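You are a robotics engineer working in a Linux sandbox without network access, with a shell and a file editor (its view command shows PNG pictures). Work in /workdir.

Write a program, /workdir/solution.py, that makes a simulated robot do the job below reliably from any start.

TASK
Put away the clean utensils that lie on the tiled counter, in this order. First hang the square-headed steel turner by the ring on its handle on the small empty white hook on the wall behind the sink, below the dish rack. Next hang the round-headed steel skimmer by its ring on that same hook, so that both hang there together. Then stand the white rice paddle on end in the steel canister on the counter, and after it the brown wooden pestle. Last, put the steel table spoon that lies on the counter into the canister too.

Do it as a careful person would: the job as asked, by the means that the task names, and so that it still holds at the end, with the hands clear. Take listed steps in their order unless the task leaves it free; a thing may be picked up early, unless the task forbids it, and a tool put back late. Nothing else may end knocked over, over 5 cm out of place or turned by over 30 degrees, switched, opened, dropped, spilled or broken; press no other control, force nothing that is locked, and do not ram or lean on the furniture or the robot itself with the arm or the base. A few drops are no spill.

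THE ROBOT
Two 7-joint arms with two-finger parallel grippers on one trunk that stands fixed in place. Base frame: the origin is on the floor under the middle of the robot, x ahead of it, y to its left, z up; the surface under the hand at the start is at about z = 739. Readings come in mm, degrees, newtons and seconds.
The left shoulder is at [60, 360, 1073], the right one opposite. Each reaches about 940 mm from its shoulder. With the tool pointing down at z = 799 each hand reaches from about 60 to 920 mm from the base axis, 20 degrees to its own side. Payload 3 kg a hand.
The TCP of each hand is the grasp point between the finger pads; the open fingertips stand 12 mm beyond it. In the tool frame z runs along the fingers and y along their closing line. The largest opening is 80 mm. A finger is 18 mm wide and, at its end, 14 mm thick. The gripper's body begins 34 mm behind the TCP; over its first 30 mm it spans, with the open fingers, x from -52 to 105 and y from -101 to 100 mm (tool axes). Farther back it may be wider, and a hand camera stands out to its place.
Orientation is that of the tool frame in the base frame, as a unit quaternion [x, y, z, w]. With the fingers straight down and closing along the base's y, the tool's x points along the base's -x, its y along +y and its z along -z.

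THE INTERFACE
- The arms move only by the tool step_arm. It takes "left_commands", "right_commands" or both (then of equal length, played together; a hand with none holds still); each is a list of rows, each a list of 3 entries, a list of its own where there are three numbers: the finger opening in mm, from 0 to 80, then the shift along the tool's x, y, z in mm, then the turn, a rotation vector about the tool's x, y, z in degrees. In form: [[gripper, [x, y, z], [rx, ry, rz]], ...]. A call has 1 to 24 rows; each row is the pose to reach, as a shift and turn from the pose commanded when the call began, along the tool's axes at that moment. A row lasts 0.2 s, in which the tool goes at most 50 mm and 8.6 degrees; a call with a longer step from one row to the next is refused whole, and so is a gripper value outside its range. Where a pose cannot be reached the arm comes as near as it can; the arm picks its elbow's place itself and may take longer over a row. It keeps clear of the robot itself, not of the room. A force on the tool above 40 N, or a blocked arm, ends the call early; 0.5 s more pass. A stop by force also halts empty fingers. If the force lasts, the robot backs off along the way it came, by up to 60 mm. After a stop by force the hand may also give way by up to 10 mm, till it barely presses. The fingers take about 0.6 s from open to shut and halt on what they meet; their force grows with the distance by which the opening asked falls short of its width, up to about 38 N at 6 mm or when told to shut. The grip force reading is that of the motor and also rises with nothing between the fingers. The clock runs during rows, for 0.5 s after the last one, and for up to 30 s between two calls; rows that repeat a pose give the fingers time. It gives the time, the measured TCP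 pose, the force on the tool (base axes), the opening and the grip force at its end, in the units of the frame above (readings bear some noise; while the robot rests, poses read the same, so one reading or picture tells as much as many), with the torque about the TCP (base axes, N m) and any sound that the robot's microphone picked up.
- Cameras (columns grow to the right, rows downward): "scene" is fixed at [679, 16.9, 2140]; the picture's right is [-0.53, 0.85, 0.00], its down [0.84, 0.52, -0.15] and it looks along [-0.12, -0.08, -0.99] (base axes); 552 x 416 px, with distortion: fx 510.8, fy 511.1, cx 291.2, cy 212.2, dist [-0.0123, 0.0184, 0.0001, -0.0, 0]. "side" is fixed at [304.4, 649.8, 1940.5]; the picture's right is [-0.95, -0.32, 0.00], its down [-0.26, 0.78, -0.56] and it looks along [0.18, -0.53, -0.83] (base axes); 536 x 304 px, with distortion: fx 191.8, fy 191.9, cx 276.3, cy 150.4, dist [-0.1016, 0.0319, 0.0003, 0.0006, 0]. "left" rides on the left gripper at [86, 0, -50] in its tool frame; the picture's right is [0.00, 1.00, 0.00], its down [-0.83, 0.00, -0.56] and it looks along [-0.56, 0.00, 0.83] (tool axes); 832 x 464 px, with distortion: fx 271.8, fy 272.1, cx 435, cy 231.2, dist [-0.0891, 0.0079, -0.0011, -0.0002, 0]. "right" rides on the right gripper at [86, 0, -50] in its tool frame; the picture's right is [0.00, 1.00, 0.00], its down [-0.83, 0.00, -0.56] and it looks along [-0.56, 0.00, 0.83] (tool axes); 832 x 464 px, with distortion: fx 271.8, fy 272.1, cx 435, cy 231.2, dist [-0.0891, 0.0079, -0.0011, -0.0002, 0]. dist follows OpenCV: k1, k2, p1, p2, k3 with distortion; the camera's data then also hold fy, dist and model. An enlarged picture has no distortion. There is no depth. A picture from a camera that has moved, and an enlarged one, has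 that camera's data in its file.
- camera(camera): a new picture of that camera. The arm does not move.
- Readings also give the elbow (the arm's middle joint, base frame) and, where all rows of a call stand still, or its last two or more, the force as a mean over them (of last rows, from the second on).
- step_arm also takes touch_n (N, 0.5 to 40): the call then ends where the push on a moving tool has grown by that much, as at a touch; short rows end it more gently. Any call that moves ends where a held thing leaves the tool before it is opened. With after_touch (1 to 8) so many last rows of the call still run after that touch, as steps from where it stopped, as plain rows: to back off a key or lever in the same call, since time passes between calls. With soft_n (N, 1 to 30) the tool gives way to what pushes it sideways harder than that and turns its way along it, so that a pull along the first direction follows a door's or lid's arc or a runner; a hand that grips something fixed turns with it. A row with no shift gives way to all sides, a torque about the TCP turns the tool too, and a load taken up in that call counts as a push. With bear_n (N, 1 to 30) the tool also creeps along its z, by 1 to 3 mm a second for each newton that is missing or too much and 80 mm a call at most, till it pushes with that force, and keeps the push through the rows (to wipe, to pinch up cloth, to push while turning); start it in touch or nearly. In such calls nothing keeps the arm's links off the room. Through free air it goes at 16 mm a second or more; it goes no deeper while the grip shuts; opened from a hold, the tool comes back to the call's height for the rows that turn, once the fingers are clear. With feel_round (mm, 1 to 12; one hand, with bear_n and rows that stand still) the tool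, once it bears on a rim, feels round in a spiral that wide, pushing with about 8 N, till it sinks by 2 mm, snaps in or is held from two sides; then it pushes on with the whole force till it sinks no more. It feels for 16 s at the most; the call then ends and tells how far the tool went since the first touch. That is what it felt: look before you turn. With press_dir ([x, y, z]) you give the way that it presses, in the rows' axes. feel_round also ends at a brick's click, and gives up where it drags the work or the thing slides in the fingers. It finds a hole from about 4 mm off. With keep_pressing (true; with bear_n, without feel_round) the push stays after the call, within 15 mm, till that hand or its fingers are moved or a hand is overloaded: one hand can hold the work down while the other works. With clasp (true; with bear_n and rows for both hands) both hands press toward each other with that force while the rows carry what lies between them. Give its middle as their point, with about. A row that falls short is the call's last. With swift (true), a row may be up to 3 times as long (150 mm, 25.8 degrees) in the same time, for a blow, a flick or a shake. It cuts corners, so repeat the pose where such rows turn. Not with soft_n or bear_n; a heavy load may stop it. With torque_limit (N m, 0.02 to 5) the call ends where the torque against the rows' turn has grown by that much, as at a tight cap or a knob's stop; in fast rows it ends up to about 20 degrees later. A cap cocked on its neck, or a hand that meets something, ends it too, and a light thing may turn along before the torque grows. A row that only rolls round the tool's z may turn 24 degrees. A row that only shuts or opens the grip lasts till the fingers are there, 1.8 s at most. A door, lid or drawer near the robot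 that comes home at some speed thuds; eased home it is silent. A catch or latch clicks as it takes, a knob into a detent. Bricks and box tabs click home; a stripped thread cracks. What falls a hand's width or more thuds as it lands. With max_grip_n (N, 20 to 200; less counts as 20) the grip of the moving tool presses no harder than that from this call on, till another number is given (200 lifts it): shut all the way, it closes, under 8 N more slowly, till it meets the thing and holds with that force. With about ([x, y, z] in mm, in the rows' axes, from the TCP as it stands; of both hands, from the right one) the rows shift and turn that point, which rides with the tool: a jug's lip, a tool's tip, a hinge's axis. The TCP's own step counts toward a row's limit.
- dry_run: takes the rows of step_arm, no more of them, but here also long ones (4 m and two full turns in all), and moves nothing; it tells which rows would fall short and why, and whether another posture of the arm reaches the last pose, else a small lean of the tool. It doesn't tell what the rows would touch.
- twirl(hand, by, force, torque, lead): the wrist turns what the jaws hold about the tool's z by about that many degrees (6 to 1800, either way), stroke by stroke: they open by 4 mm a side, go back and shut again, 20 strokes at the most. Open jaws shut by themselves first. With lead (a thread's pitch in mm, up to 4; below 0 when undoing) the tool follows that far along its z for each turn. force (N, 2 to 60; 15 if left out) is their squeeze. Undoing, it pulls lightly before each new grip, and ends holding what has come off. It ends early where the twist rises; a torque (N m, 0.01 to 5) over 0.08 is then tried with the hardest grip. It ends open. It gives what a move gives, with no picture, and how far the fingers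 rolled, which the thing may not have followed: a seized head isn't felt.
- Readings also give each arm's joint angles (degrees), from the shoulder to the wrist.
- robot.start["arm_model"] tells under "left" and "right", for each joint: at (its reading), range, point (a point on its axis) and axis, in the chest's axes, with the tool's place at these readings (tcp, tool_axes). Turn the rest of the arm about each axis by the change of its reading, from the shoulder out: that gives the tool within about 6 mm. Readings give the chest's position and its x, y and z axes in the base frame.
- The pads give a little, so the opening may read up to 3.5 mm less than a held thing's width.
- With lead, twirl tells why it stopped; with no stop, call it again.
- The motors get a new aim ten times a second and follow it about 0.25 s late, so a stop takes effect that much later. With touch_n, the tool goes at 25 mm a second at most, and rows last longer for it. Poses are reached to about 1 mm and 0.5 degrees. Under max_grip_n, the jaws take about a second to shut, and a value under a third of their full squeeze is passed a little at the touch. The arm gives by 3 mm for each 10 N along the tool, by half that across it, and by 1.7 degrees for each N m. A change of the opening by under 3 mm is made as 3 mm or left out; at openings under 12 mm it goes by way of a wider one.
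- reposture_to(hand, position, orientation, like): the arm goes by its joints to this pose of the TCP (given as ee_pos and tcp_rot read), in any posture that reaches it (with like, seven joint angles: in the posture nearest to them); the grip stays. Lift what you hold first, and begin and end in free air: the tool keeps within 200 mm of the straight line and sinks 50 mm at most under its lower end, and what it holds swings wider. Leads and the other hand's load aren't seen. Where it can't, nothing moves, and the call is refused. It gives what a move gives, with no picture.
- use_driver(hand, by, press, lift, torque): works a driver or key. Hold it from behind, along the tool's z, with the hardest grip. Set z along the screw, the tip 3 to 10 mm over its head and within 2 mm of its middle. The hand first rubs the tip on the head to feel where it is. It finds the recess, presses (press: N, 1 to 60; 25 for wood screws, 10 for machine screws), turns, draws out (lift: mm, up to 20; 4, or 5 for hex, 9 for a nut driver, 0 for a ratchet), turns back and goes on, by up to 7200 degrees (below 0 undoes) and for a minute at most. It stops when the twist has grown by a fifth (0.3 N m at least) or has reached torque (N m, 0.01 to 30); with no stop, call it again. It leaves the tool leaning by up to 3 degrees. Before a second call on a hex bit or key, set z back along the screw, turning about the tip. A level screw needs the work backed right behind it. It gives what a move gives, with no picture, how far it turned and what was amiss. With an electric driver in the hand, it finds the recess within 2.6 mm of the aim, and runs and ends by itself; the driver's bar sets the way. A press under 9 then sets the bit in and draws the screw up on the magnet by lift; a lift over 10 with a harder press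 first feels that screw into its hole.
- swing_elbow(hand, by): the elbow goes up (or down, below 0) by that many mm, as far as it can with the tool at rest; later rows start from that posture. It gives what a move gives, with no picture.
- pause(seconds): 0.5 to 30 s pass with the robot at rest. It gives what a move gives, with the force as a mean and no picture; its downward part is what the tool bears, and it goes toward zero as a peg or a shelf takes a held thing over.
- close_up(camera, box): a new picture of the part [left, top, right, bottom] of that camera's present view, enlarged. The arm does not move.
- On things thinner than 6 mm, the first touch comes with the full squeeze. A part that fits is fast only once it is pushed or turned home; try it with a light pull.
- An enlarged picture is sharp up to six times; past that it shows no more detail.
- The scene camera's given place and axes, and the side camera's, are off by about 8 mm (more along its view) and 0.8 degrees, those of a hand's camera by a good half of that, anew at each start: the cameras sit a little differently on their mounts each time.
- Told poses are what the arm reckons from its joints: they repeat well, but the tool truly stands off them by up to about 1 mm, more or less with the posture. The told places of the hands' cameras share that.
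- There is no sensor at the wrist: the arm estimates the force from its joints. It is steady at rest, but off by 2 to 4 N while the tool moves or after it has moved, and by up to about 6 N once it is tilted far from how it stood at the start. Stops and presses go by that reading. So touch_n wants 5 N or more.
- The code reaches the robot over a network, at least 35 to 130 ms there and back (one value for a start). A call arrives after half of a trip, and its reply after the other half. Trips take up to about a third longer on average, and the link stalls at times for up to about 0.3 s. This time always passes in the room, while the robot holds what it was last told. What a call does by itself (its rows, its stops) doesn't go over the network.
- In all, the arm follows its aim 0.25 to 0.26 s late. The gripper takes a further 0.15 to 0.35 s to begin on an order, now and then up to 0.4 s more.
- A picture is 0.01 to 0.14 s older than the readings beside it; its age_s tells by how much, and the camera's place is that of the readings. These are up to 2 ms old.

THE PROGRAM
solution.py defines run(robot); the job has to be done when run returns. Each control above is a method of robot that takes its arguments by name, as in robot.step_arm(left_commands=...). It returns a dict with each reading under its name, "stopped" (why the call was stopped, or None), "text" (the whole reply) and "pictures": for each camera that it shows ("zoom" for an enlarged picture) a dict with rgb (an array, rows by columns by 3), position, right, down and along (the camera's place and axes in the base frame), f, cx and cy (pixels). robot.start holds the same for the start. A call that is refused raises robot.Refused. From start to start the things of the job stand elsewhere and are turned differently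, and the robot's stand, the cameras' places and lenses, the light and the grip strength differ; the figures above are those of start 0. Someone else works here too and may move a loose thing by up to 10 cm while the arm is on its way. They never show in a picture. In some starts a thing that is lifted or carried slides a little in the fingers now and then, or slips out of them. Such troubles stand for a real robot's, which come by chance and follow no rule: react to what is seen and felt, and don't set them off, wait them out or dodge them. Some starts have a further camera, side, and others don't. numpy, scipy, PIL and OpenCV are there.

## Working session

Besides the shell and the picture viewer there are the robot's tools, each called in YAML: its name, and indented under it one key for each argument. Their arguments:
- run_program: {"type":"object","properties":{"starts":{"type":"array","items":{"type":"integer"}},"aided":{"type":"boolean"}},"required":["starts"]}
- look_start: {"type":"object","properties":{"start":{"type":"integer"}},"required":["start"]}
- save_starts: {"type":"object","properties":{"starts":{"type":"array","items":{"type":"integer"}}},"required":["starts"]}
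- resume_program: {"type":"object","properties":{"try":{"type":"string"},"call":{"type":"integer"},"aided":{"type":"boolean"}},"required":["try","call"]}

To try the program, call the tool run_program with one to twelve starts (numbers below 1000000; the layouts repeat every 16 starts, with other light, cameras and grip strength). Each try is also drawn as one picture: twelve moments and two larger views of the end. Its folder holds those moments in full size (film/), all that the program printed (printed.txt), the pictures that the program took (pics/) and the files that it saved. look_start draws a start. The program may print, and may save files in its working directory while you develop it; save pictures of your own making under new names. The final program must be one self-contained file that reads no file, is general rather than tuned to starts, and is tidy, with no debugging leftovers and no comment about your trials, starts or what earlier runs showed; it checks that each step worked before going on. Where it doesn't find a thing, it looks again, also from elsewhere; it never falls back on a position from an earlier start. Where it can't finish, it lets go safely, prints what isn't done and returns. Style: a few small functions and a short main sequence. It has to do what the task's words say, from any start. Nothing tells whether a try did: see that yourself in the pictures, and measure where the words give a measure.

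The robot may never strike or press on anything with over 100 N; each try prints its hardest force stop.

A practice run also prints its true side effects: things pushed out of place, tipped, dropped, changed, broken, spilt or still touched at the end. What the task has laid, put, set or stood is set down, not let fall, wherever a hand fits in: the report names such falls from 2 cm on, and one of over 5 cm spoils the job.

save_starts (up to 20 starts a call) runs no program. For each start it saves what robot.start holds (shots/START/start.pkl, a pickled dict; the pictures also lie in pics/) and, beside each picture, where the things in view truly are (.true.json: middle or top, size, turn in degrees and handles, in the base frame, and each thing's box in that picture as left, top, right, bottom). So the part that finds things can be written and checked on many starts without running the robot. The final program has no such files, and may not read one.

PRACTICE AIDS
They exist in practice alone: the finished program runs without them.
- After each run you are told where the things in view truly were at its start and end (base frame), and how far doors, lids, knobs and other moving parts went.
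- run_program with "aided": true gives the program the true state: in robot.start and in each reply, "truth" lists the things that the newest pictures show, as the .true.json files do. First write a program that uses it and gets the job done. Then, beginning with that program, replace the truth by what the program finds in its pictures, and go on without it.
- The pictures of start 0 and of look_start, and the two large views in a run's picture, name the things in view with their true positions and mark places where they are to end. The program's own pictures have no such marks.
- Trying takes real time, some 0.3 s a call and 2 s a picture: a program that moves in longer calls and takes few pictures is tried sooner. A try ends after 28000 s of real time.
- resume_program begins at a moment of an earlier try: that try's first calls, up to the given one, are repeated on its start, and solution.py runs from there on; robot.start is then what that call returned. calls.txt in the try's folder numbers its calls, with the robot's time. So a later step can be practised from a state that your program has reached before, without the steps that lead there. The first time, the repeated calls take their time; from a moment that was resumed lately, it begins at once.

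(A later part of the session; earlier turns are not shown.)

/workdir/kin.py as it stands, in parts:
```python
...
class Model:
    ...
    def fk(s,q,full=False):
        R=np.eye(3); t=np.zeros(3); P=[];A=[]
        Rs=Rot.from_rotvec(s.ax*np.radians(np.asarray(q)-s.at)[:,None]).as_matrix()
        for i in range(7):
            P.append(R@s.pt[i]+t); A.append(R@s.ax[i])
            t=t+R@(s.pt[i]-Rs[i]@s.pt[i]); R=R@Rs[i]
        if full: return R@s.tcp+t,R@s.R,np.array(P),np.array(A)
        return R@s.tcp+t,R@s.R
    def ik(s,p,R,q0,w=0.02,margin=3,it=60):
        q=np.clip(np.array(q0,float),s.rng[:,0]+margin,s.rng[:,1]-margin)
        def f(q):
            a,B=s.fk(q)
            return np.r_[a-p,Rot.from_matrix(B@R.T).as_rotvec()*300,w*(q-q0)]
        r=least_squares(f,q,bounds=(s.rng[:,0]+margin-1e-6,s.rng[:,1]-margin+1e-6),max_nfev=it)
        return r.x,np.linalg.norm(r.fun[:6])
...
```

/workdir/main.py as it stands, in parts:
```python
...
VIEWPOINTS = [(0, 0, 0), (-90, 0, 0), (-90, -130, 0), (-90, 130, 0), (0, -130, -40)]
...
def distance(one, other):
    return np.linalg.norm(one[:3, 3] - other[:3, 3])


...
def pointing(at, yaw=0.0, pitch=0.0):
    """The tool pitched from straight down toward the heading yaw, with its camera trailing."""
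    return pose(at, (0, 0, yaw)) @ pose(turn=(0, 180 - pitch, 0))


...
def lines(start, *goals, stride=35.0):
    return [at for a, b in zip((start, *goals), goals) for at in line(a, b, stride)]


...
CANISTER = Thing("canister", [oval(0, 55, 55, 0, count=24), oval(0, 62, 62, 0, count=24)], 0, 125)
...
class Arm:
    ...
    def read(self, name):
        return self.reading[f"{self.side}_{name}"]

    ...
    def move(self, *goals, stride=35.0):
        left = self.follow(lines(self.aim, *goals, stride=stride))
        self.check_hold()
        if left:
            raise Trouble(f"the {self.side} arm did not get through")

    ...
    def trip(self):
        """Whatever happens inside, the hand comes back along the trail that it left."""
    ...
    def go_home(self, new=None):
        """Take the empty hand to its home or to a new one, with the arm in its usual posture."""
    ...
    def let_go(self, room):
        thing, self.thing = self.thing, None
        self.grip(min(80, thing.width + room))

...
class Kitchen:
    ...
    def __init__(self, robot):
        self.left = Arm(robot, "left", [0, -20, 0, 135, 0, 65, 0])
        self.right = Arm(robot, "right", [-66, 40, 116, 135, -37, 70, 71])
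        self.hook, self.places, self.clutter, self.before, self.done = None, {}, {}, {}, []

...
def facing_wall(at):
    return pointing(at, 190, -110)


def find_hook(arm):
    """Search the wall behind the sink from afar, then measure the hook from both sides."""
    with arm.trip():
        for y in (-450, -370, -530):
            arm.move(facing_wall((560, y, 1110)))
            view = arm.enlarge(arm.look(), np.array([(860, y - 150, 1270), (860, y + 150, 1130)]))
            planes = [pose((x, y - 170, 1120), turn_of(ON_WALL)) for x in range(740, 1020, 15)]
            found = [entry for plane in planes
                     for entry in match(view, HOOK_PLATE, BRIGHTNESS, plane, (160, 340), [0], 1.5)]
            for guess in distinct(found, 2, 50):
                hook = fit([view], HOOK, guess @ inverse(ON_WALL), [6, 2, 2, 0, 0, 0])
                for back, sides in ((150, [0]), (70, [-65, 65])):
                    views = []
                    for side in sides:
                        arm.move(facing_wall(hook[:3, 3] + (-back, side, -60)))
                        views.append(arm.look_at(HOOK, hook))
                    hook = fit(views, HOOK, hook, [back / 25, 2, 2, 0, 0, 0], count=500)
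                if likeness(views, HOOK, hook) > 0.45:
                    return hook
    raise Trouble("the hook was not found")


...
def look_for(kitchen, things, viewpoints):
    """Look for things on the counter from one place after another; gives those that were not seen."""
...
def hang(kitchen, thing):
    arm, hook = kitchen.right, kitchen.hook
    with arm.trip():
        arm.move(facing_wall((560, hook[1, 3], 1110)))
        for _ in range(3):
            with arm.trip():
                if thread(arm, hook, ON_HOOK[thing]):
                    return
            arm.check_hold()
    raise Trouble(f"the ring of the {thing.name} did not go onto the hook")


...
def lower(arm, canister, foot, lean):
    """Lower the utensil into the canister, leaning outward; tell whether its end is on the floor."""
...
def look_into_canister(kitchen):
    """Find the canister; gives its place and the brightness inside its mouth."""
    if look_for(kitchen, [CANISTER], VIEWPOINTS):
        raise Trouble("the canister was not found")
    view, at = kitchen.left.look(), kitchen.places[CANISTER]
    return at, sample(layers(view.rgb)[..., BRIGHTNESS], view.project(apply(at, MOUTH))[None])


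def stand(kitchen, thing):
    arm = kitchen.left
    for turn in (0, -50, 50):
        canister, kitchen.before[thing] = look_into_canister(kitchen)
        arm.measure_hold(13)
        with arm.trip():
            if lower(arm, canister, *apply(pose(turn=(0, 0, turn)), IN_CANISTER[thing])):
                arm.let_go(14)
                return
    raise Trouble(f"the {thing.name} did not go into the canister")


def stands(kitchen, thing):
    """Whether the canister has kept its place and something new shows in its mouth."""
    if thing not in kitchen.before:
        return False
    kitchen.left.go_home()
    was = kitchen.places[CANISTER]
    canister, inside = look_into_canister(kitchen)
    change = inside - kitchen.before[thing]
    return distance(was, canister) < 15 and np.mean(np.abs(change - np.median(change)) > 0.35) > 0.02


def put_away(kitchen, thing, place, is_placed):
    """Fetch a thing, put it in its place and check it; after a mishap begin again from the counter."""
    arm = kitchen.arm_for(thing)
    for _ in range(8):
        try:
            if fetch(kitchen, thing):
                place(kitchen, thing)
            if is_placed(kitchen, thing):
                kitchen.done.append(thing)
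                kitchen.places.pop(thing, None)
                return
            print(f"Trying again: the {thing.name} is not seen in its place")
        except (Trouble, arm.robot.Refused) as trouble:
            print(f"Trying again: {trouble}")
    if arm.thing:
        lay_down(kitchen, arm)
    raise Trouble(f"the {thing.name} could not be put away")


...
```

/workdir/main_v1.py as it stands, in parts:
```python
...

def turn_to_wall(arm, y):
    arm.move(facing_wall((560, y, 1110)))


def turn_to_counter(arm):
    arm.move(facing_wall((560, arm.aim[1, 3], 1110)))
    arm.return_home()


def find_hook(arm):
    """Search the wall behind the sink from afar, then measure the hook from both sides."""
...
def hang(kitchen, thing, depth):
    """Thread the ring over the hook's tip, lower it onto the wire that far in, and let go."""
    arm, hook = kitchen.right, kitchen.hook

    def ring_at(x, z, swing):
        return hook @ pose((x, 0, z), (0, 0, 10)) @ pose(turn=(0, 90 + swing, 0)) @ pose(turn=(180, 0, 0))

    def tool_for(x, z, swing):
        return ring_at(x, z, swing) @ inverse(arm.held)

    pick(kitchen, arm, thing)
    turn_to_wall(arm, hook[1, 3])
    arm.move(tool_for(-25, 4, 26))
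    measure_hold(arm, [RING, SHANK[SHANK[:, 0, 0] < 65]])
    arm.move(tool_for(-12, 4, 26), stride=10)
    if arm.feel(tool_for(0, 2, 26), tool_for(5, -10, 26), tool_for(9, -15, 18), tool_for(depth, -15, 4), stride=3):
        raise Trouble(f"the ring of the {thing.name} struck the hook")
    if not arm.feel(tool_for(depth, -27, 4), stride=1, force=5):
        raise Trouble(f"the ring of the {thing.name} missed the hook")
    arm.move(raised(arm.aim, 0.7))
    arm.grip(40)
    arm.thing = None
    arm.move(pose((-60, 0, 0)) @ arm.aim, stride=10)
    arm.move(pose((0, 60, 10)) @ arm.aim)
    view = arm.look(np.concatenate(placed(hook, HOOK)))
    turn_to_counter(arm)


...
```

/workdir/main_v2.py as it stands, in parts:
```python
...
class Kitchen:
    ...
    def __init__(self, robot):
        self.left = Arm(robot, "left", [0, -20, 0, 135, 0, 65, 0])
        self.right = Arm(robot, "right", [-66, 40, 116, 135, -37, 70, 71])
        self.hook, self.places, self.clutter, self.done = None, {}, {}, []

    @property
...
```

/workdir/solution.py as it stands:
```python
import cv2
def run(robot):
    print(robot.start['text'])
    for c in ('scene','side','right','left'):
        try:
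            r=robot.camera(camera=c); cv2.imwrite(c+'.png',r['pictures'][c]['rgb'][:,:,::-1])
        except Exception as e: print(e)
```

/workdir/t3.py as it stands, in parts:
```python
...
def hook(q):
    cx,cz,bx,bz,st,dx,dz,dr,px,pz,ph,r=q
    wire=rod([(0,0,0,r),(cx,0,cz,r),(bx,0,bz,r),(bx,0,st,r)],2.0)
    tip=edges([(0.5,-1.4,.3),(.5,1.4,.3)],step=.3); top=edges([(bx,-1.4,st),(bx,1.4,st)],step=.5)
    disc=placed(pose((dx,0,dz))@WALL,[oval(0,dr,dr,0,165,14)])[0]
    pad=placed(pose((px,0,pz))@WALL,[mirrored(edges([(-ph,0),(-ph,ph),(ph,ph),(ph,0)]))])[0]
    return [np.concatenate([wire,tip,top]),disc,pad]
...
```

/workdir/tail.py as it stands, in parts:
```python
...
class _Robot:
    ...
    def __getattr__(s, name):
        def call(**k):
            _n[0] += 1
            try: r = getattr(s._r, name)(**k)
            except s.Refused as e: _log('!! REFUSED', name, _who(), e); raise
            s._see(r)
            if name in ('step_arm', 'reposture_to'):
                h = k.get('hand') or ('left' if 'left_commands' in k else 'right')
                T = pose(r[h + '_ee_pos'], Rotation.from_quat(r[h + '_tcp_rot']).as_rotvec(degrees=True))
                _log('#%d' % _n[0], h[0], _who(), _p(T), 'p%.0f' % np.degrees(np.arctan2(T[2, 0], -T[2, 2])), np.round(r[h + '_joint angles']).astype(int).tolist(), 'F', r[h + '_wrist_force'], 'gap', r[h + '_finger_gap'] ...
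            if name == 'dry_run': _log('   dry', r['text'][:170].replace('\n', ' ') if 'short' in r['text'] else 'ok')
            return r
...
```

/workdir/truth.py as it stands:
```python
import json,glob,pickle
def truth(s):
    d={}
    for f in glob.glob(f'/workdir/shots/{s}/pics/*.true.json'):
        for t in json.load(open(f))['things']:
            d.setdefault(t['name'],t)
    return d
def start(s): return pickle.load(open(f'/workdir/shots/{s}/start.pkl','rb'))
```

```bash
cd /workdir && cat > t15.py <<'E'
from dev import *
from kin import Model
st=start(4); M=Model(st['arm_model']['right'])
def sim(name,poses,q,wall):
    q=np.array(q,float); worst=(999,None); Q=[]
    for T in poses:
        q,e=M.ik(T[:3,3],T[:3,:3],q,w=0.05); Q.append(q)
        p,R,P,A=M.fk(q,True)
        balls=[(p-R[:,2]*d,48) for d in (150,200,250,270)]+[(P[5]+A[5]*d,58) for d in (-50,0,50)]+[(P[3]*s+P[5]*(1-s),75) for s in (.25,.5,.75,1)]
        c=min(np.hypot(max(0,wall-200-b[0]),max(0,1290-b[2]))-r for b,r in balls)
        if c<worst[0]: worst=(round(c),T[:3,3].round(0),round(e,1))
    print(name,wall,worst,np.min(Q,0).round(0),np.max(Q,0).round(0))
for wall in (791,841,941):
  for hy in (-404,-504):
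    home=pointing((wall-340,hy+450,1060)); end=facing_wall((560,hy,1110)); q=[-49,26,98,122,-28,65,63]
    sim('old',lines(home,end),q,wall)
    sim('new',lines(home,pointing((400,hy+280,1070),-60,-39),end),q,wall)
    sim('new2',lines(home,pointing((400,hy+230,1070),-80,-45),end),q,wall)
sim('hook',lines(pointing((400,-60,1060)),facing_wall((560,-450,1110))),q,791)
E
python3 t15.py
```

```text
old 791 (-34, array([ 486.,  -97., 1076.]), np.float64(0.0)) [-108.   27.   80.  114.  -41.  -30.   68.] [-34.  96. 106. 165.  15.  71. 112.]
new 791 (35, array([ 417.,  -67., 1067.]), np.float64(0.0)) [-113.   26.   80.  116.  -41.  -30.   68.] [-35.  96. 115. 168.   4.  69. 112.]
new2 791 (38, array([ 426.,  -64., 1065.]), np.float64(0.0)) [-117.   26.   80.  116.  -41.  -30.   69.] [-36.  96. 118. 170.  -1.  69. 112.]
old 791 (-34, array([ 486., -197., 1076.]), np.float64(0.0)) [-119.   32.   80.  125.  -43.  -30.   65.] [-63.  96. 107. 160.  13.  75. 116.]
new 791 (35, array([ 417., -167., 1067.]), np.float64(0.0)) [-126.   33.   80.  128.  -43.  -30.   65.] [-64.  96. 116. 163.   4.  74. 116.]
new2 791 (38, array([ 426., -164., 1065.]), np.float64(0.0)) [-130.   33.   79.  128.  -43.  -30.   66.] [-64.  96. 117. 164.  -2.  73. 116.]
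old 841 (-18, array([ 518.,  -86., 1075.]), np.float64(0.0)) [-108.   33.   80.  106.  -41.  -30.   68.] [-27.  96. 104. 163.  16.  75. 112.]
new 841 (65, array([ 447.,  -45., 1065.]), np.float64(0.0)) [-113.   31.   80.  108.  -41.  -30.   68.] [-28.  96. 114. 168.   2.  72. 112.]
new2 841 (62, array([ 456.,  -52., 1064.]), np.float64(0.0)) [-117.   31.   80.  108.  -41.  -30.   68.] [-28.  96. 118. 170.  -1.  72. 112.]
old 841 (-18, array([ 518., -186., 1075.]), np.float64(0.0)) [-117.   28.   80.  118.  -43.  -30.   59.] [-54.  96. 103. 159.  24.  75. 116.]
new 841 (65, array([ 447., -145., 1065.]), np.float64(0.0)) [-127.   29.   80.  121.  -43.  -30.   59.] [-56.  96. 117. 163.   8.  73. 116.]
new2 841 (62, array([ 456., -152., 1064.]), np.float64(0.0)) [-130.   29.   79.  121.  -43.  -30.   60.] [-56.  96. 118. 164.   3.  72. 116.]
old 941 (10, array([ 590.,  -75., 1073.]), np.float64(0.0)) [-108.   44.   71.   85.  -41.  -30.   63.] [-14.  96. 100. 161.  13.  84. 112.]
new 941 (90, array([ 588.,   35., 1061.]), np.float64(0.1)) [-113.   38.   72.   89.  -41.  -30.   63.] [-16.  96. 113. 168.  -2.  80. 112.]
new2 941 (88, array([ 590.,   34., 1061.]), np.float64(0.1)) [-117.   38.   72.   88.  -41.  -30.   64.] [-16.  96. 117. 170.  -1.  80. 112.]
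old 941 (10, array([ 590., -175., 1073.]), np.float64(0.0)) [-114.   38.   77.   99.  -43.  -30.   56.] [-34.  96. 100. 157.  31.  82. 116.]
new 941 (93, array([ 588.,  -65., 1061.]), np.float64(0.0)) [-127.   33.   79.  103.  -43.  -30.   56.] [-36.  96. 117. 163.   8.  76. 116.]
new2 941 (91, array([ 590.,  -66., 1061.]), np.float64(0.0)) [-130.   33.   79.  103.  -43.  -30.   56.] [-36.  96. 118. 164.   4.  75. 116.]
hook 791 (1, array([ 451., -184., 1076.]), np.float64(0.0)) [-117.   38.   79.  132.  -44.  -30.   71.] [-68.  96. 116. 164.   4.  74. 115.]
```

```bash
cd /workdir && python3 - <<'E'
s=open('main.py').read()
def rep(a,b,n=1):
    global s
    assert s.count(a)==n,(s.count(a),a)
    s=s.replace(a,b)
rep('''def find_hook(arm):
    """Search the wall behind the sink from afar, then measure the hook from both sides."""
    with arm.trip():
''','''def turn_to_wall(arm, y):
    """Swing the hand round in a bow that keeps the wrist off the dish rack."""
    arm.move(pointing((400, y + 280, 1070), -60, -39), facing_wall((560, y, 1110)))


def find_hook(arm):
    """Search the wall behind the sink from afar, then measure the hook from both sides."""
    with arm.trip():
        turn_to_wall(arm, -450)
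''')
rep("arm.move(facing_wall((560, hook[1, 3], 1110)))","turn_to_wall(arm, hook[1, 3])",2)
rep("        self.hook, self.places, self.clutter, self.before, self.done = None, {}, {}, {}, []",
    "        self.hook, self.places, self.clutter, self.done = None, {}, {}, []\n        self.before, self.lowered = {}, None")
rep('''                arm.let_go(14)
                return
''','''                arm.let_go(14)
                kitchen.lowered = thing
                return
''')
a=s.index("def stands("); b=s.index("def put_away(")
s=s[:a]+'''def stands(kitchen, thing):
    """Whether the canister has kept its place and something new shows in its mouth. A thing that
    was set on its floor may be hidden by its wall; then it must be nowhere on the counter."""
    if thing not in kitchen.before:
        return False
    kitchen.left.go_home()
    was = kitchen.places[CANISTER]
    canister, inside = look_into_canister(kitchen)
    change = inside - kitchen.before[thing]
    if distance(was, canister) < 15 and np.mean(np.abs(change - np.median(change)) > 0.35) > 0.015:
        return True
    return kitchen.lowered is thing and bool(look_for(kitchen, [thing], VIEWPOINTS))


'''+s[b:]
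open('main.py','w').write(s)
t=open('tail.py').read()
t=t.replace("*[l for l in r['text'].split('\\n') if 'sound' in l.lower() or 'heard' in l.lower()])","""*['@@ ' + l for l in r['text'].split('\\n') if not l.startswith(('t:', 'left_', 'right_', 'chest', 'stopped', 'stops so', 'left joints', 'right joints', 'truth'))][:4])""")
open('tail.py','w').write(t)
E
grep -n "@@" tail.py | cut -c1-80; cat main.py tail.py > solution.py; python3 -c "import solution"
```

```text
33:                _log('#%d' % _n[0], h[0], _who(), _p(T), 'p%.0f' % np.degrees
```

run_program:
  starts: [52,62,57,59,56,61]
  aided: true

```text
start 52: the program ran to its end; ended at 739 s after 395 calls; force stops 0; side effects: none; picture: runs/019_start52/film.png
truly, at the start (base frame, mm): steel turner middle [461.0, -30.0, 741.0], turned -90.0 degrees; white hook top [771.0, -454.0, 1175.0], turned -90.0 degrees; steel skimmer middle [463.0, 100.0, 741.0], turned -90.0 degrees; rice paddle middle [360.0, 225.0, 744.0], turned -139.0 degrees; rack pot top [606.0, 210.0, 743.0], turned 99.0 degrees; pestle middle [543.0, 413.0, 759.0], turned -90.0 degrees; table spoon middle [403.0, 541.0, 741.0], turned 43.0 degrees; steel canister middle [606.0, 210.0, 802.0], turned 99.0 degrees; rice bowl middle [660.0, -185.0, 1379.0], turned -90.0 degrees; rice bowl middle [660.0, -249.0, 1379.0], turned -90.0 degrees; steel dipper middle [752.0, 212.0, 1262.0], turned 0.0 degrees; rice bowl middle [660.0, -313.0, 1379.0], turned -90.0 degrees; hand towel middle [762.0, 119.0, 1187.0], its own corners [[739.0, 165.0, 1139.0], [756.0, 54.0, 1051.0], [766.0, 122.0, 1367.0], [782.0, 164.0, 1130.0]], 19% lying open; rice bowl middle [660.0, -377.0, 1379.0], turned -90.0 degrees; towel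 loop middle [766.0, 122.0, 1381.0], turned -90.0 degrees; small cup middle [620.0, -442.0, 1353.0], turned 110.0 degrees
truly, at the end (base frame, mm): steel turner middle [779.0, -454.0, 1057.0], turned 93.0 degrees; white hook top [771.0, -454.0, 1175.0], turned -90.0 degrees; steel skimmer middle [765.0, -454.0, 1054.0], turned 103.0 degrees; rice paddle middle [635.0, 171.0, 834.0], turned 130.0 degrees; rack pot top [606.0, 210.0, 743.0], turned 99.0 degrees; pestle middle [628.0, 208.0, 829.0], turned -34.0 degrees; table spoon middle [595.0, 181.0, 810.0], turned 127.0 degrees; steel canister middle [606.0, 210.0, 802.0], turned 99.0 degrees; kitchen tap spout middle [686.0, -260.0, 976.0], turned to 0.0 degrees (shut -45.0, open 25.0); bag of garlic middle [689.0, 672.0, 1160.0], turned -90.0 degrees; hand towel middle [766.0, 485.0, 1158.0], its own corners [[751.0, 550.0, 1059.0], [764.0, 418.0, 1107.0], [775.0, 428.0, 1069.0], [785.0, 546.0, 1107.0]], 17% lying open; small cup middle [620.0, -442.0, 1353.0], turned 110.0 degrees; plastic colander middle [666.0, 570.0, 774.0], turned -90.0 degrees; rice bowl middle [660.0, -313.0, 1379.0], turned -90.0 degrees; rice bowl middle [660.0, -249.0, 1379.0], turned -90.0 degrees; rice bowl middle [660.0, -377.0, 1379.0], turned -90.0 degrees
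truly, parts that move: kitchen tap spout turns from -45 (shut) to 25 (open) degrees: 0 at the start, 0 to 0 on the way, 0 at the end; kitchen tap lever turns from 0 (shut) to 50 (open) degrees: 0 at the start, 0 to 0 on the way, 0 at the end
Trying again: the turner is not in the hand
Trying again: the spoon is not in the hand
Trying again: the spoon is not in the hand
Trying again: the spoon is not in the hand
All five utensils are put away.

start 62: the program ran to its end; ended at 430 s after 382 calls; force stops 0; side effects: none; picture: runs/019_start62/film.png
truly, at the start (base frame, mm): steel turner middle [461.0, -30.0, 741.0], turned -90.0 degrees; white hook top [771.0, -454.0, 1175.0], turned -90.0 degrees; steel skimmer middle [463.0, 100.0, 741.0], turned -90.0 degrees; rice paddle middle [377.0, 220.0, 744.0], turned 5.0 degrees; rack pot top [591.0, 265.0, 743.0], turned -47.0 degrees; pestle middle [543.0, 412.0, 759.0], turned -90.0 degrees; table spoon middle [449.0, 519.0, 741.0], turned 167.0 degrees; steel canister middle [591.0, 265.0, 802.0], turned -47.0 degrees; rice bowl middle [660.0, -185.0, 1379.0], turned -90.0 degrees; rice bowl middle [660.0, -249.0, 1379.0], turned -90.0 degrees; rice bowl middle [660.0, -313.0, 1379.0], turned -90.0 degrees; steel dipper middle [752.0, 212.0, 1262.0], turned 0.0 degrees; rice bowl middle [660.0, -377.0, 1379.0], turned -90.0 degrees; hand towel middle [762.0, 119.0, 1187.0], its own corners [[739.0, 165.0, 1139.0], [756.0, 54.0, 1051.0], [766.0, 122.0, 1367.0], [782.0, 164.0, 1130.0]], 19% lying open; tea cup middle [700.0, -173.0, 1603.0], turned -90.0 degrees; towel loop middle [766.0, 122.0, 1381.0], turned -90.0 degrees
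truly, at the end (base frame, mm): steel turner middle [780.0, -455.0, 1057.0], turned 98.0 degrees; steel skimmer middle [765.0, -455.0, 1054.0], turned 101.0 degrees; rice paddle middle [377.0, 220.0, 744.0], turned 5.0 degrees; rack pot top [591.0, 265.0, 743.0], turned -47.0 degrees; pestle middle [543.0, 412.0, 759.0], turned -90.0 degrees; table spoon middle [449.0, 519.0, 741.0], turned 167.0 degrees; steel canister middle [591.0, 265.0, 802.0], turned -47.0 degrees; kitchen tap spout middle [686.0, -260.0, 976.0], turned to 0.0 degrees (shut -45.0, open 25.0); bag of garlic middle [689.0, 672.0, 1160.0], turned -90.0 degrees; hand towel middle [766.0, 485.0, 1158.0], its own corners [[751.0, 549.0, 1059.0], [764.0, 417.0, 1107.0], [775.0, 428.0, 1069.0], [785.0, 545.0, 1107.0]], 17% lying open; small cup middle [620.0, -443.0, 1353.0], turned 110.0 degrees; plastic colander middle [667.0, 570.0, 774.0], turned -90.0 degrees; rice bowl middle [660.0, -313.0, 1379.0], turned -90.0 degrees; rice bowl middle [660.0, -249.0, 1379.0], turned -90.0 degrees; rice bowl middle [660.0, -377.0, 1379.0], turned -90.0 degrees; steel dipper middle [752.0, 212.0, 1262.0], turned 0.0 degrees
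truly, parts that move: kitchen tap spout turns from -45 (shut) to 25 (open) degrees: 0 at the start, 0 to 0 on the way, 0 at the end; kitchen tap lever turns from 0 (shut) to 50 (open) degrees: 0 at the start, 0 to 0 on the way, 0 at the end
Trying again: the left arm did not get through
Trying again: the left arm did not get through
Trying again: the left arm did not get through
Trying again: the left arm did not get through
Trying again: the left arm did not get through
Trying again: the left arm did not get through
Trying again: the left arm did not get through
Trying again: the left arm did not get through
Stopped: the rice paddle could not be put away. Not put away: rice paddle, pestle, spoon.

start 57: the program ran to its end; ended at 697 s after 379 calls; force stops 0; side effects: none; picture: runs/019_start57/film.png
truly, at the start (base frame, mm): steel turner middle [611.0, -80.0, 741.0], turned -90.0 degrees; white hook top [921.0, -504.0, 1175.0], turned -90.0 degrees; steel skimmer middle [613.0, 50.0, 741.0], turned -90.0 degrees; rice paddle middle [515.0, 195.0, 744.0], turned -43.0 degrees; rack pot top [707.0, 220.0, 743.0], turned -35.0 degrees; pestle middle [693.0, 363.0, 759.0], turned -90.0 degrees; table spoon middle [566.0, 590.0, 741.0], turned 111.0 degrees; steel canister middle [707.0, 220.0, 802.0], turned -35.0 degrees; rice bowl middle [810.0, -235.0, 1379.0], turned -90.0 degrees; rice bowl middle [810.0, -299.0, 1379.0], turned -90.0 degrees; rice bowl middle [810.0, -363.0, 1379.0], turned -90.0 degrees; steel dipper middle [902.0, 162.0, 1262.0], turned 0.0 degrees; towel loop middle [916.0, 435.0, 1375.0], turned -90.0 degrees; rice bowl middle [810.0, -427.0, 1379.0], turned -90.0 degrees; hand towel middle [916.0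, 435.0, 1158.0], its own corners [[901.0, 500.0, 1059.0], [914.0, 368.0, 1107.0], [925.0, 378.0, 1069.0], [935.0, 496.0, 1107.0]], 17% lying open
truly, at the end (base frame, mm): steel turner middle [926.0, -505.0, 1056.0], turned 101.0 degrees; white hook top [921.0, -504.0, 1175.0], turned -90.0 degrees; steel skimmer middle [920.0, -504.0, 1054.0], turned 100.0 degrees; rice paddle middle [735.0, 181.0, 834.0], turned 124.0 degrees; rack pot top [707.0, 220.0, 743.0], turned -35.0 degrees; pestle middle [729.0, 218.0, 829.0], turned -25.0 degrees; table spoon middle [566.0, 590.0, 741.0], turned 111.0 degrees; steel canister middle [707.0, 220.0, 802.0], turned -35.0 degrees; bag of garlic middle [839.0, 622.0, 1160.0], turned -90.0 degrees; hand towel middle [916.0, 435.0, 1158.0], its own corners [[901.0, 500.0, 1059.0], [914.0, 368.0, 1107.0], [925.0, 378.0, 1069.0], [935.0, 496.0, 1107.0]], 17% lying open; plastic colander middle [816.0, 520.0, 774.0], turned -90.0 degrees; steel dipper middle [902.0, 162.0, 1262.0], turned 0.0 degrees; towel loop middle [916.0, 435.0, 1375.0], turned -90.0 degrees
truly, parts that move: kitchen tap spout turns from -45 (shut) to 25 (open) degrees: 0 at the start, 0 to 0 on the way, 0 at the end; kitchen tap lever turns from 0 (shut) to 50 (open) degrees: 0 at the start, 0 to 0 on the way, 0 at the end
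Trying again: the rice paddle is not in the hand
Trying again: the rice paddle is not in the hand
Trying again: the left arm did not get through
Trying again: the left arm did not get through
Trying again: the left arm did not get through
Trying again: the left arm did not get through
Trying again: the left arm did not get through
Trying again: the left arm did not get through
Trying again: the left arm did not get through
Trying again: the left arm did not get through
Stopped: the spoon could not be put away. Not put away: spoon.

start 59: the program ran to its end; ended at 609 s after 319 calls; force stops 0; side effects: none; picture: runs/019_start59/film.png
truly, at the start (base frame, mm): steel turner middle [511.0, -80.0, 741.0], turned -90.0 degrees; white hook top [821.0, -504.0, 1175.0], turned -90.0 degrees; steel skimmer middle [513.0, 50.0, 741.0], turned -90.0 degrees; rice paddle middle [439.0, 217.0, 744.0], turned 93.0 degrees; rack pot top [639.0, 182.0, 743.0], turned -166.0 degrees; pestle middle [593.0, 363.0, 759.0], turned -90.0 degrees; table spoon middle [430.0, 537.0, 741.0], turned -147.0 degrees; steel canister middle [639.0, 182.0, 802.0], turned -166.0 degrees; steel dipper middle [802.0, 162.0, 1262.0], turned 0.0 degrees; towel loop middle [816.0, 435.0, 1375.0], turned -90.0 degrees; rice bowl middle [710.0, -235.0, 1379.0], turned -90.0 degrees; hand towel middle [816.0, 435.0, 1158.0], its own corners [[801.0, 500.0, 1059.0], [814.0, 368.0, 1107.0], [825.0, 378.0, 1069.0], [835.0, 496.0, 1107.0]], 17% lying open; rice bowl middle [710.0, -299.0, 1379.0], turned -90.0 degrees; rice bowl middle [710.0, -363.0, 1379.0], turned -90.0 degrees; hand towel middle [812.0, 69.0, 1187.0], its own corners [[789.0, 115.0, 1139.0], [806.0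, 4.0, 1051.0], [816.0, 72.0, 1367.0], [832.0, 114.0, 1130.0]], 19% lying open; towel loop middle [816.0, 72.0, 1381.0], turned -90.0 degrees
truly, at the end (base frame, mm): steel turner middle [832.0, -504.0, 1057.0], turned 96.0 degrees; white hook top [821.0, -504.0, 1175.0], turned -90.0 degrees; steel skimmer middle [816.0, -504.0, 1054.0], turned 101.0 degrees; rice paddle middle [667.0, 145.0, 833.0], turned 137.0 degrees; rack pot top [639.0, 182.0, 743.0], turned -166.0 degrees; pestle middle [660.0, 181.0, 829.0], turned -33.0 degrees; table spoon middle [631.0, 163.0, 804.0], turned 136.0 degrees; steel canister middle [639.0, 182.0, 802.0], turned -166.0 degrees; bag of garlic middle [739.0, 622.0, 1160.0], turned -90.0 degrees; hand towel middle [816.0, 435.0, 1158.0], its own corners [[801.0, 500.0, 1059.0], [814.0, 368.0, 1107.0], [825.0, 378.0, 1069.0], [835.0, 496.0, 1107.0]], 17% lying open; kitchen tap spout middle [736.0, -310.0, 976.0], turned to 0.0 degrees (shut -45.0, open 25.0); plastic colander middle [716.0, 520.0, 774.0], turned -90.0 degrees; steel dipper middle [802.0, 162.0, 1262.0], turned 0.0 degrees; rice bowl middle [710.0, -299.0, 1379.0], turned -90.0 degrees; rice bowl middle [710.0, -235.0, 1379.0], turned -90.0 degrees; small cup middle [670.0, -492.0, 1353.0], turned 110.0 degrees
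truly, parts that move: kitchen tap spout turns from -45 (shut) to 25 (open) degrees: 0 at the start, 0 to 0 on the way, 0 at the end; kitchen tap lever turns from 0 (shut) to 50 (open) degrees: 0 at the start, 0 to 0 on the way, 0 at the end
Trying again: the spoon is not in the hand
All five utensils are put away.

start 56: the program ran to its end; ended at 539 s after 279 calls; force stops 0; side effects: none; picture: runs/019_start56/film.png
truly, at the start (base frame, mm): steel turner middle [511.0, -80.0, 741.0], turned -90.0 degrees; white hook top [821.0, -504.0, 1175.0], turned -90.0 degrees; steel skimmer middle [513.0, 50.0, 741.0], turned -90.0 degrees; rice paddle middle [400.0, 180.0, 744.0], turned -57.0 degrees; rack pot top [645.0, 174.0, 743.0], turned 137.0 degrees; pestle middle [593.0, 363.0, 759.0], turned -90.0 degrees; table spoon middle [406.0, 605.0, 741.0], turned 34.0 degrees; steel canister middle [645.0, 174.0, 802.0], turned 137.0 degrees; rice bowl middle [710.0, -235.0, 1379.0], turned -90.0 degrees; rice bowl middle [710.0, -299.0, 1379.0], turned -90.0 degrees; rice bowl middle [710.0, -363.0, 1379.0], turned -90.0 degrees; steel dipper middle [802.0, 162.0, 1262.0], turned 0.0 degrees; rice bowl middle [710.0, -427.0, 1379.0], turned -90.0 degrees; small cup middle [670.0, -492.0, 1353.0], turned 110.0 degrees; towel loop middle [816.0, 435.0, 1375.0], turned -90.0 degrees; hand towel middle [816.0, 435.0, 1158.0], its own corners [[801.0, 500.0, 1059.0], [814.0, 368.0, 1107.0], [825.0, 378.0, 1069.0], [835.0, 496.0, 1107.0]], 17% lying open
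truly, at the end (base frame, mm): steel turner middle [829.0, -504.0, 1057.0], turned 99.0 degrees; white hook top [821.0, -504.0, 1175.0], turned -90.0 degrees; steel skimmer middle [815.0, -505.0, 1054.0], turned 101.0 degrees; rice paddle middle [673.0, 135.0, 834.0], turned 133.0 degrees; pestle middle [667.0, 169.0, 829.0], turned -27.0 degrees; table spoon middle [639.0, 151.0, 806.0], turned 136.0 degrees; steel canister middle [645.0, 174.0, 802.0], turned 137.0 degrees; bag of garlic middle [739.0, 622.0, 1160.0], turned -90.0 degrees; hand towel middle [816.0, 435.0, 1158.0], its own corners [[801.0, 500.0, 1059.0], [814.0, 368.0, 1107.0], [825.0, 378.0, 1069.0], [835.0, 496.0, 1107.0]], 17% lying open; kitchen tap spout middle [736.0, -310.0, 976.0], turned to 0.0 degrees (shut -45.0, open 25.0); plastic colander middle [716.0, 520.0, 774.0], turned -90.0 degrees; steel dipper middle [802.0, 162.0, 1262.0], turned 0.0 degrees; rice bowl middle [710.0, -299.0, 1379.0], turned -90.0 degrees; small cup middle [670.0, -492.0, 1353.0], turned 110.0 degrees; rice bowl middle [710.0, -235.0, 1379.0], turned -90.0 degrees; rice bowl middle [710.0, -363.0, 1379.0], turned -90.0 degrees
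truly, parts that move: kitchen tap spout turns from -45 (shut) to 25 (open) degrees: 0 at the start, 0 to 0 on the way, 0 at the end; kitchen tap lever turns from 0 (shut) to 50 (open) degrees: 0 at the start, 0 to 0 on the way, 0 at the end
All five utensils are put away.

start 61: the program ran to its end; ended at 664 s after 345 calls; force stops 0; side effects: none; picture: runs/019_start61/film.png
truly, at the start (base frame, mm): steel turner middle [561.0, -30.0, 741.0], turned -90.0 degrees; white hook top [871.0, -454.0, 1175.0], turned -90.0 degrees; steel skimmer middle [563.0, 100.0, 741.0], turned -90.0 degrees; rice paddle middle [500.0, 210.0, 744.0], turned 153.0 degrees; rack pot top [727.0, 253.0, 743.0], turned 0.0 degrees; pestle middle [643.0, 413.0, 759.0], turned -90.0 degrees; table spoon middle [492.0, 376.0, 741.0], turned 93.0 degrees; steel canister middle [727.0, 253.0, 802.0], turned 0.0 degrees; steel dipper middle [852.0, 212.0, 1262.0], turned 0.0 degrees; rice bowl middle [760.0, -185.0, 1379.0], turned -90.0 degrees; rice bowl middle [760.0, -249.0, 1379.0], turned -90.0 degrees; hand towel middle [866.0, 485.0, 1158.0], its own corners [[851.0, 550.0, 1059.0], [864.0, 418.0, 1107.0], [875.0, 428.0, 1069.0], [885.0, 546.0, 1107.0]], 17% lying open; rice bowl middle [760.0, -313.0, 1379.0], turned -90.0 degrees; hand towel middle [862.0, 119.0, 1187.0], its own corners [[839.0, 165.0, 1139.0], [856.0, 54.0, 1051.0], [866.0, 122.0, 1367.0], [882.0, 164.0, 1130.0]], 19% lying open; towel loop middle [866.0, 122.0, 1381.0], turned -90.0 degrees; rice bowl middle [760.0, -377.0, 1379.0], turned -90.0 degrees
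truly, at the end (base frame, mm): steel turner middle [882.0, -454.0, 1057.0], turned 98.0 degrees; white hook top [871.0, -454.0, 1175.0], turned -90.0 degrees; steel skimmer middle [871.0, -454.0, 1054.0], turned 99.0 degrees; rice paddle middle [753.0, 213.0, 834.0], turned 127.0 degrees; rack pot top [727.0, 253.0, 743.0], turned 0.0 degrees; pestle middle [749.0, 249.0, 829.0], turned -34.0 degrees; table spoon middle [689.0, 252.0, 822.0], turned -26.0 degrees; steel canister middle [727.0, 253.0, 802.0], turned 0.0 degrees; hand towel middle [866.0, 485.0, 1158.0], its own corners [[851.0, 550.0, 1059.0], [864.0, 418.0, 1107.0], [875.0, 428.0, 1069.0], [885.0, 546.0, 1107.0]], 17% lying open; bag of garlic middle [789.0, 672.0, 1160.0], turned -90.0 degrees; plastic colander middle [766.0, 570.0, 774.0], turned -90.0 degrees; steel dipper middle [852.0, 212.0, 1262.0], turned 0.0 degrees; kitchen tap spout middle [786.0, -260.0, 976.0], turned to 0.0 degrees (shut -45.0, open 25.0); small cup middle [720.0, -442.0, 1353.0], turned 110.0 degrees
truly, parts that move: kitchen tap spout turns from -45 (shut) to 25 (open) degrees: 0 at the start, 0 to 0 on the way, 0 at the end; kitchen tap lever turns from 0 (shut) to 50 (open) degrees: 0 at the start, 0 to 0 on the way, 0 at the end; infrared hob dial turns from 0 (shut) to 180 (open) degrees: 0 at the start, 0 to 0 on the way, 0 at the end
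Trying again: the left arm did not get through
Trying again: the rice paddle is not in the hand
All five utensils are put away.
```

```bash
cd /workdir && grep -ho "@@.*" runs/019_*/log.txt | sed 's/[-0-9.]\+/N/g' | cut -c1-160 | sort | uniq -c | sort -rn | head; for s in 62 57 61; do echo == $s; grep -m1 -B14 -A4 "did not get" runs/019_start$s/log.txt | grep -v "like \|dry ok" | cut -c1-260; done
```

```text
      9 @@ left hand out of reach, approached as far as the arm can: row N (row N: joint N at its end (N is at the shoulder); short by N mm and N degrees)
      8 @@ left hand out of reach, approached as far as the arm can: row N (row N: the arm would meet the robot's body; short by N mm and N degrees)
      4 @@ heard: thud
== 62
 280.9    dry left hand would fall short: row 9, 10, 11, 12, 13, 14, 15, 16, 17, 18, 19, 20, 21, 22, 23, 24 (row 9: the arm would meet the robot's body; short by 19.0 mm and 11.0 degre
 280.9    dry left hand would fall short: row 8, 9, 10, 11, 12, 13, 14, 15 (row 8: joint 2, 4 at its end (1 is at the shoulder); short by 16.0 mm and 9.0 degrees; another posture of th
 280.9    dry left hand would fall short: row 10, 11, 12, 13, 14, 15 (row 10: the arm would meet the robot's body; short by 28.0 mm and 18.0 degrees; another posture of the arm reaches
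 280.9    dry left hand would fall short: row 8, 9, 10, 11, 12 (row 8: the arm would meet the robot's body; short by 5.0 mm and 3.0 degrees; another posture of the arm reaches the last
 280.9    dry left hand would fall short: row 8, 9, 10, 11, 12, 13, 14, 15, 16, 17, 18, 19, 20, 21, 22, 23, 24 (row 8: joint 4 at its end (1 is at the shoulder); short by 23.0 mm and 1
 280.9    dry left hand would fall short: row 9, 10, 11, 12 (row 9: the arm would meet the robot's body; short by 21.0 mm and 12.0 degrees; another posture of the arm reaches the last 
 280.9    dry left hand would fall short: row 8, 9, 10, 11, 12, 13, 14, 15, 16, 17 (row 8: joint 2, 4 at its end (1 is at the shoulder); short by 9.0 mm and 5.0 degrees; another postur
 280.9    dry left hand would fall short: row 7, 8, 9, 10, 11, 12, 13, 14 (row 7: joint 4 at its end (1 is at the shoulder); short by 17.0 mm and 8.0 degrees; another posture of the ar
 280.9    dry left hand would fall short: row 6, 7, 8, 9, 10, 11, 12 (row 6: the arm would meet the robot's body; short by 6.0 mm and 4.0 degrees; another posture of the arm reaches th
 280.9    dry left hand would fall short: row 7, 8, 9, 10, 11, 12, 13 (row 7: joint 4 at its end (1 is at the shoulder); short by 4.0 mm and 2.0 degrees; another posture of the arm rea
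 280.9    dry left hand would fall short: row 7, 8, 9, 10, 11, 12 (row 7: the arm would meet the robot's body; short by 25.0 mm and 17.0 degrees; another posture of the arm reaches the
 287.7 #162 l fetch>take>move (318.5 246.1 891.8 | y-129.1) p35 [42, -22, -6, 174, -59, 44, -43] F [-0.2, -1.4, -0.1] gap 80.1  
 288.6 #163 l fetch>take>move (310.1 233.5 880.8 | y-137.4) p36 [73, -24, -35, 174, -74, 52, -36] F [-0.3, 0.8, 1.5] gap 80.1   @@ left hand out of reach, approached as far as the arm can: row 2 (row 2: the arm would meet the robot's body; short by 5.0 mm and 
 288.6 !! TROUBLE the left arm did not get through
 294.0 #164 l fetch>take>trip (440.9 431.5 1045.9 | y-10.7) p3 [42, -38, -48, 146, -30, 67, 4] F [-0.9, 0.7, 1.9] gap 80.1  
 294.9 #165 l fetch>take>trip (451.5 448.0 1059.9 | y0.0) p0 [40, -38, -48, 144, -29, 66, 12] F [0.6, -0.7, 0.5] gap 80.1  
 295.7 #166 l fetch>go_home (451.4 447.8 1060.0 | y0.1) p0 [40, -38, -48, 144, -30, 66, 12] F [-0.1, -0.7, 0.5] gap 80.1  
 297.8 #167 l fetch>go_home (452.1 447.0 1059.9 | y0.1) p-0 [-8, -25, -5, 146, -2, 59, -11] F [-1.1, -0.8, 1.0] gap 80.1  
== 57
 520.8 #272 l stands>go_home (601.2 396.0 1060.1 | y-0.2) p-0 [-19, 0, 15, 121, 0, 60, -4] F [0.7, -1.2, 0.0] gap 80.0  
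 521.6 #273 l look_into_canister>look_for>move (601.2 396.0 1060.0 | y-0.2) p-0 [-19, 0, 15, 121, 0, 60, -4] F [0.7, -1.2, 0.0] gap 80.0  
 522.6 #275 l look_into_canister>look_for>trip (601.2 396.0 1060.0 | y-0.2) p-0 [-19, 0, 15, 121, 0, 60, -4] F [0.7, -1.2, 0.0] gap 80.0  
 522.6    mouth change [0.249, 0.162, 0.079]
 523.5 #277 l fetch>go_home (601.1 395.8 1059.9 | y-0.2) p0 [-19, 0, 15, 120, 0, 60, -4] F [0.9, -0.5, 0.0] gap 80.0  
 524.8 #280 l fetch>look_for>move (601.4 396.0 1060.3 | y0.3) p-0 [-19, 0, 15, 121, 0, 60, -3] F [0.4, -0.1, -0.4] gap 80.0  
 525.9 #283 l fetch>look_for>trip (600.8 395.9 1059.6 | y-0.1) p0 [-19, 0, 15, 120, 0, 60, -4] F [0.2, -0.8, -0.7] gap 80.0  
 531.4 #285 l fetch>take>move (594.5 469.6 952.8 | y145.6) p22 [-19, 5, 7, 136, 33, 28, 105] F [-1.8, 0.2, 0.3] gap 80.0  
 534.6 #286 l fetch>take>move (592.0 495.2 915.8 | y-163.8) p29 [65, 37, -72, 136, 90, 24, 119] F [-1.4, -1.5, 0.8] gap 80.0   @@ left hand out of reach, approached as far as the arm can: row 9 (row 9: joint 7 at its end (1 is at the shoulder); short by 4.0 mm
 534.6 !! TROUBLE the left arm did not get through
 540.0 #287 l fetch>take>trip (598.7 426.5 1015.4 | y60.5) p9 [61, 19, -75, 118, 27, 66, 33] F [-1.6, -0.2, -0.6] gap 80.0  
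 542.6 #288 l fetch>take>trip (600.9 395.1 1059.9 | y-0.3) p0 [73, -1, -76, 120, -2, 60, -3] F [-0.2, -1.3, -0.5] gap 80.0  
 543.3 #289 l fetch>go_home (600.6 395.9 1060.0 | y-0.1) p0 [73, -1, -76, 120, -1, 60, -3] F [-1.0, -1.3, -0.3] gap 80.0  
 546.4 #290 l fetch>go_home (600.7 397.1 1059.9 | y-0.0) p0 [46, 0, -50, 120, 0, 60, -4] F [-0.7, -0.5, 0.1] gap 80.0  
== 61
 297.4 #137 r hangs>trip (442.7 -250.6 1080.9 | y-89.5) p58 [-128, 40, 127, 152, 34, 54, 74] F [-0.4, -0.1, -1.4] gap 80.0  
 302.4 #138 r hangs>trip (552.5 -5.5 1059.7 | y0.2) p0 [-105, -14, 138, 106, 11, 64, 28] F [0.1, -0.4, -0.3] gap 80.0  
 305.1 #139 r go_home (399.3 -299.5 1099.5 | y0.1) p-0 [-125, 49, 143, 148, -28, 76, 36] F [-0.7, 0.2, -0.3] gap 80.0  
 306.7 #140 r go_home (400.1 -300.0 1100.1 | y-0.2) p-0 [-98, 72, 129, 145, -48, 95, 56] F [-0.6, -1.2, 0.3] gap 80.0  
 307.5 #141 l fetch>go_home (552.6 444.6 1059.6 | y-0.0) p-0 [-3, -7, -6, 129, -1, 58, -9] F [-0.4, 0.7, -0.4] gap 80.0  
 309.6 #146 l fetch>look_for>move (552.6 444.6 1059.6 | y-0.0) p-0 [-3, -7, -6, 129, -1, 58, -9] F [-0.4, 0.6, -0.5] gap 80.0  
 310.9 #149 l fetch>look_for>trip (552.6 444.6 1059.6 | y-0.0) p-0 [-3, -7, -6, 129, -1, 58, -9] F [-0.4, 0.6, -0.4] gap 80.0  
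 317.9 #151 l fetch>take>move (506.6 211.3 864.8 | y150.1) p-0 [-76, -80, 93, 136, 84, 81, 119] F [-0.6, 0.7, -0.7] gap 80.0   @@ left hand out of reach, approached as far as the arm can: row 22 (row 22: joint 7 at its end (1 is at the shoulder); short by 4.0 
 317.9 !! TROUBLE the left arm did not get through
 322.9 #152 l fetch>take>trip (552.6 445.5 1060.1 | y-0.1) p-0 [-100, -51, 75, 125, 50, 79, -46] F [-1.3, -0.2, -1.3] gap 80.0  
 323.8 #153 l fetch>go_home (552.6 445.7 1059.8 | y0.1) p0 [-100, -51, 75, 125, 50, 79, -46] F [-2.0, 0.6, -0.1] gap 80.0  
 327.3 #154 l fetch>go_home (552.0 444.7 1059.8 | y-0.0) p-0 [-4, -8, -5, 129, -1, 58, -9] F [-1.5, -0.2, -0.8] gap 80.0  
```

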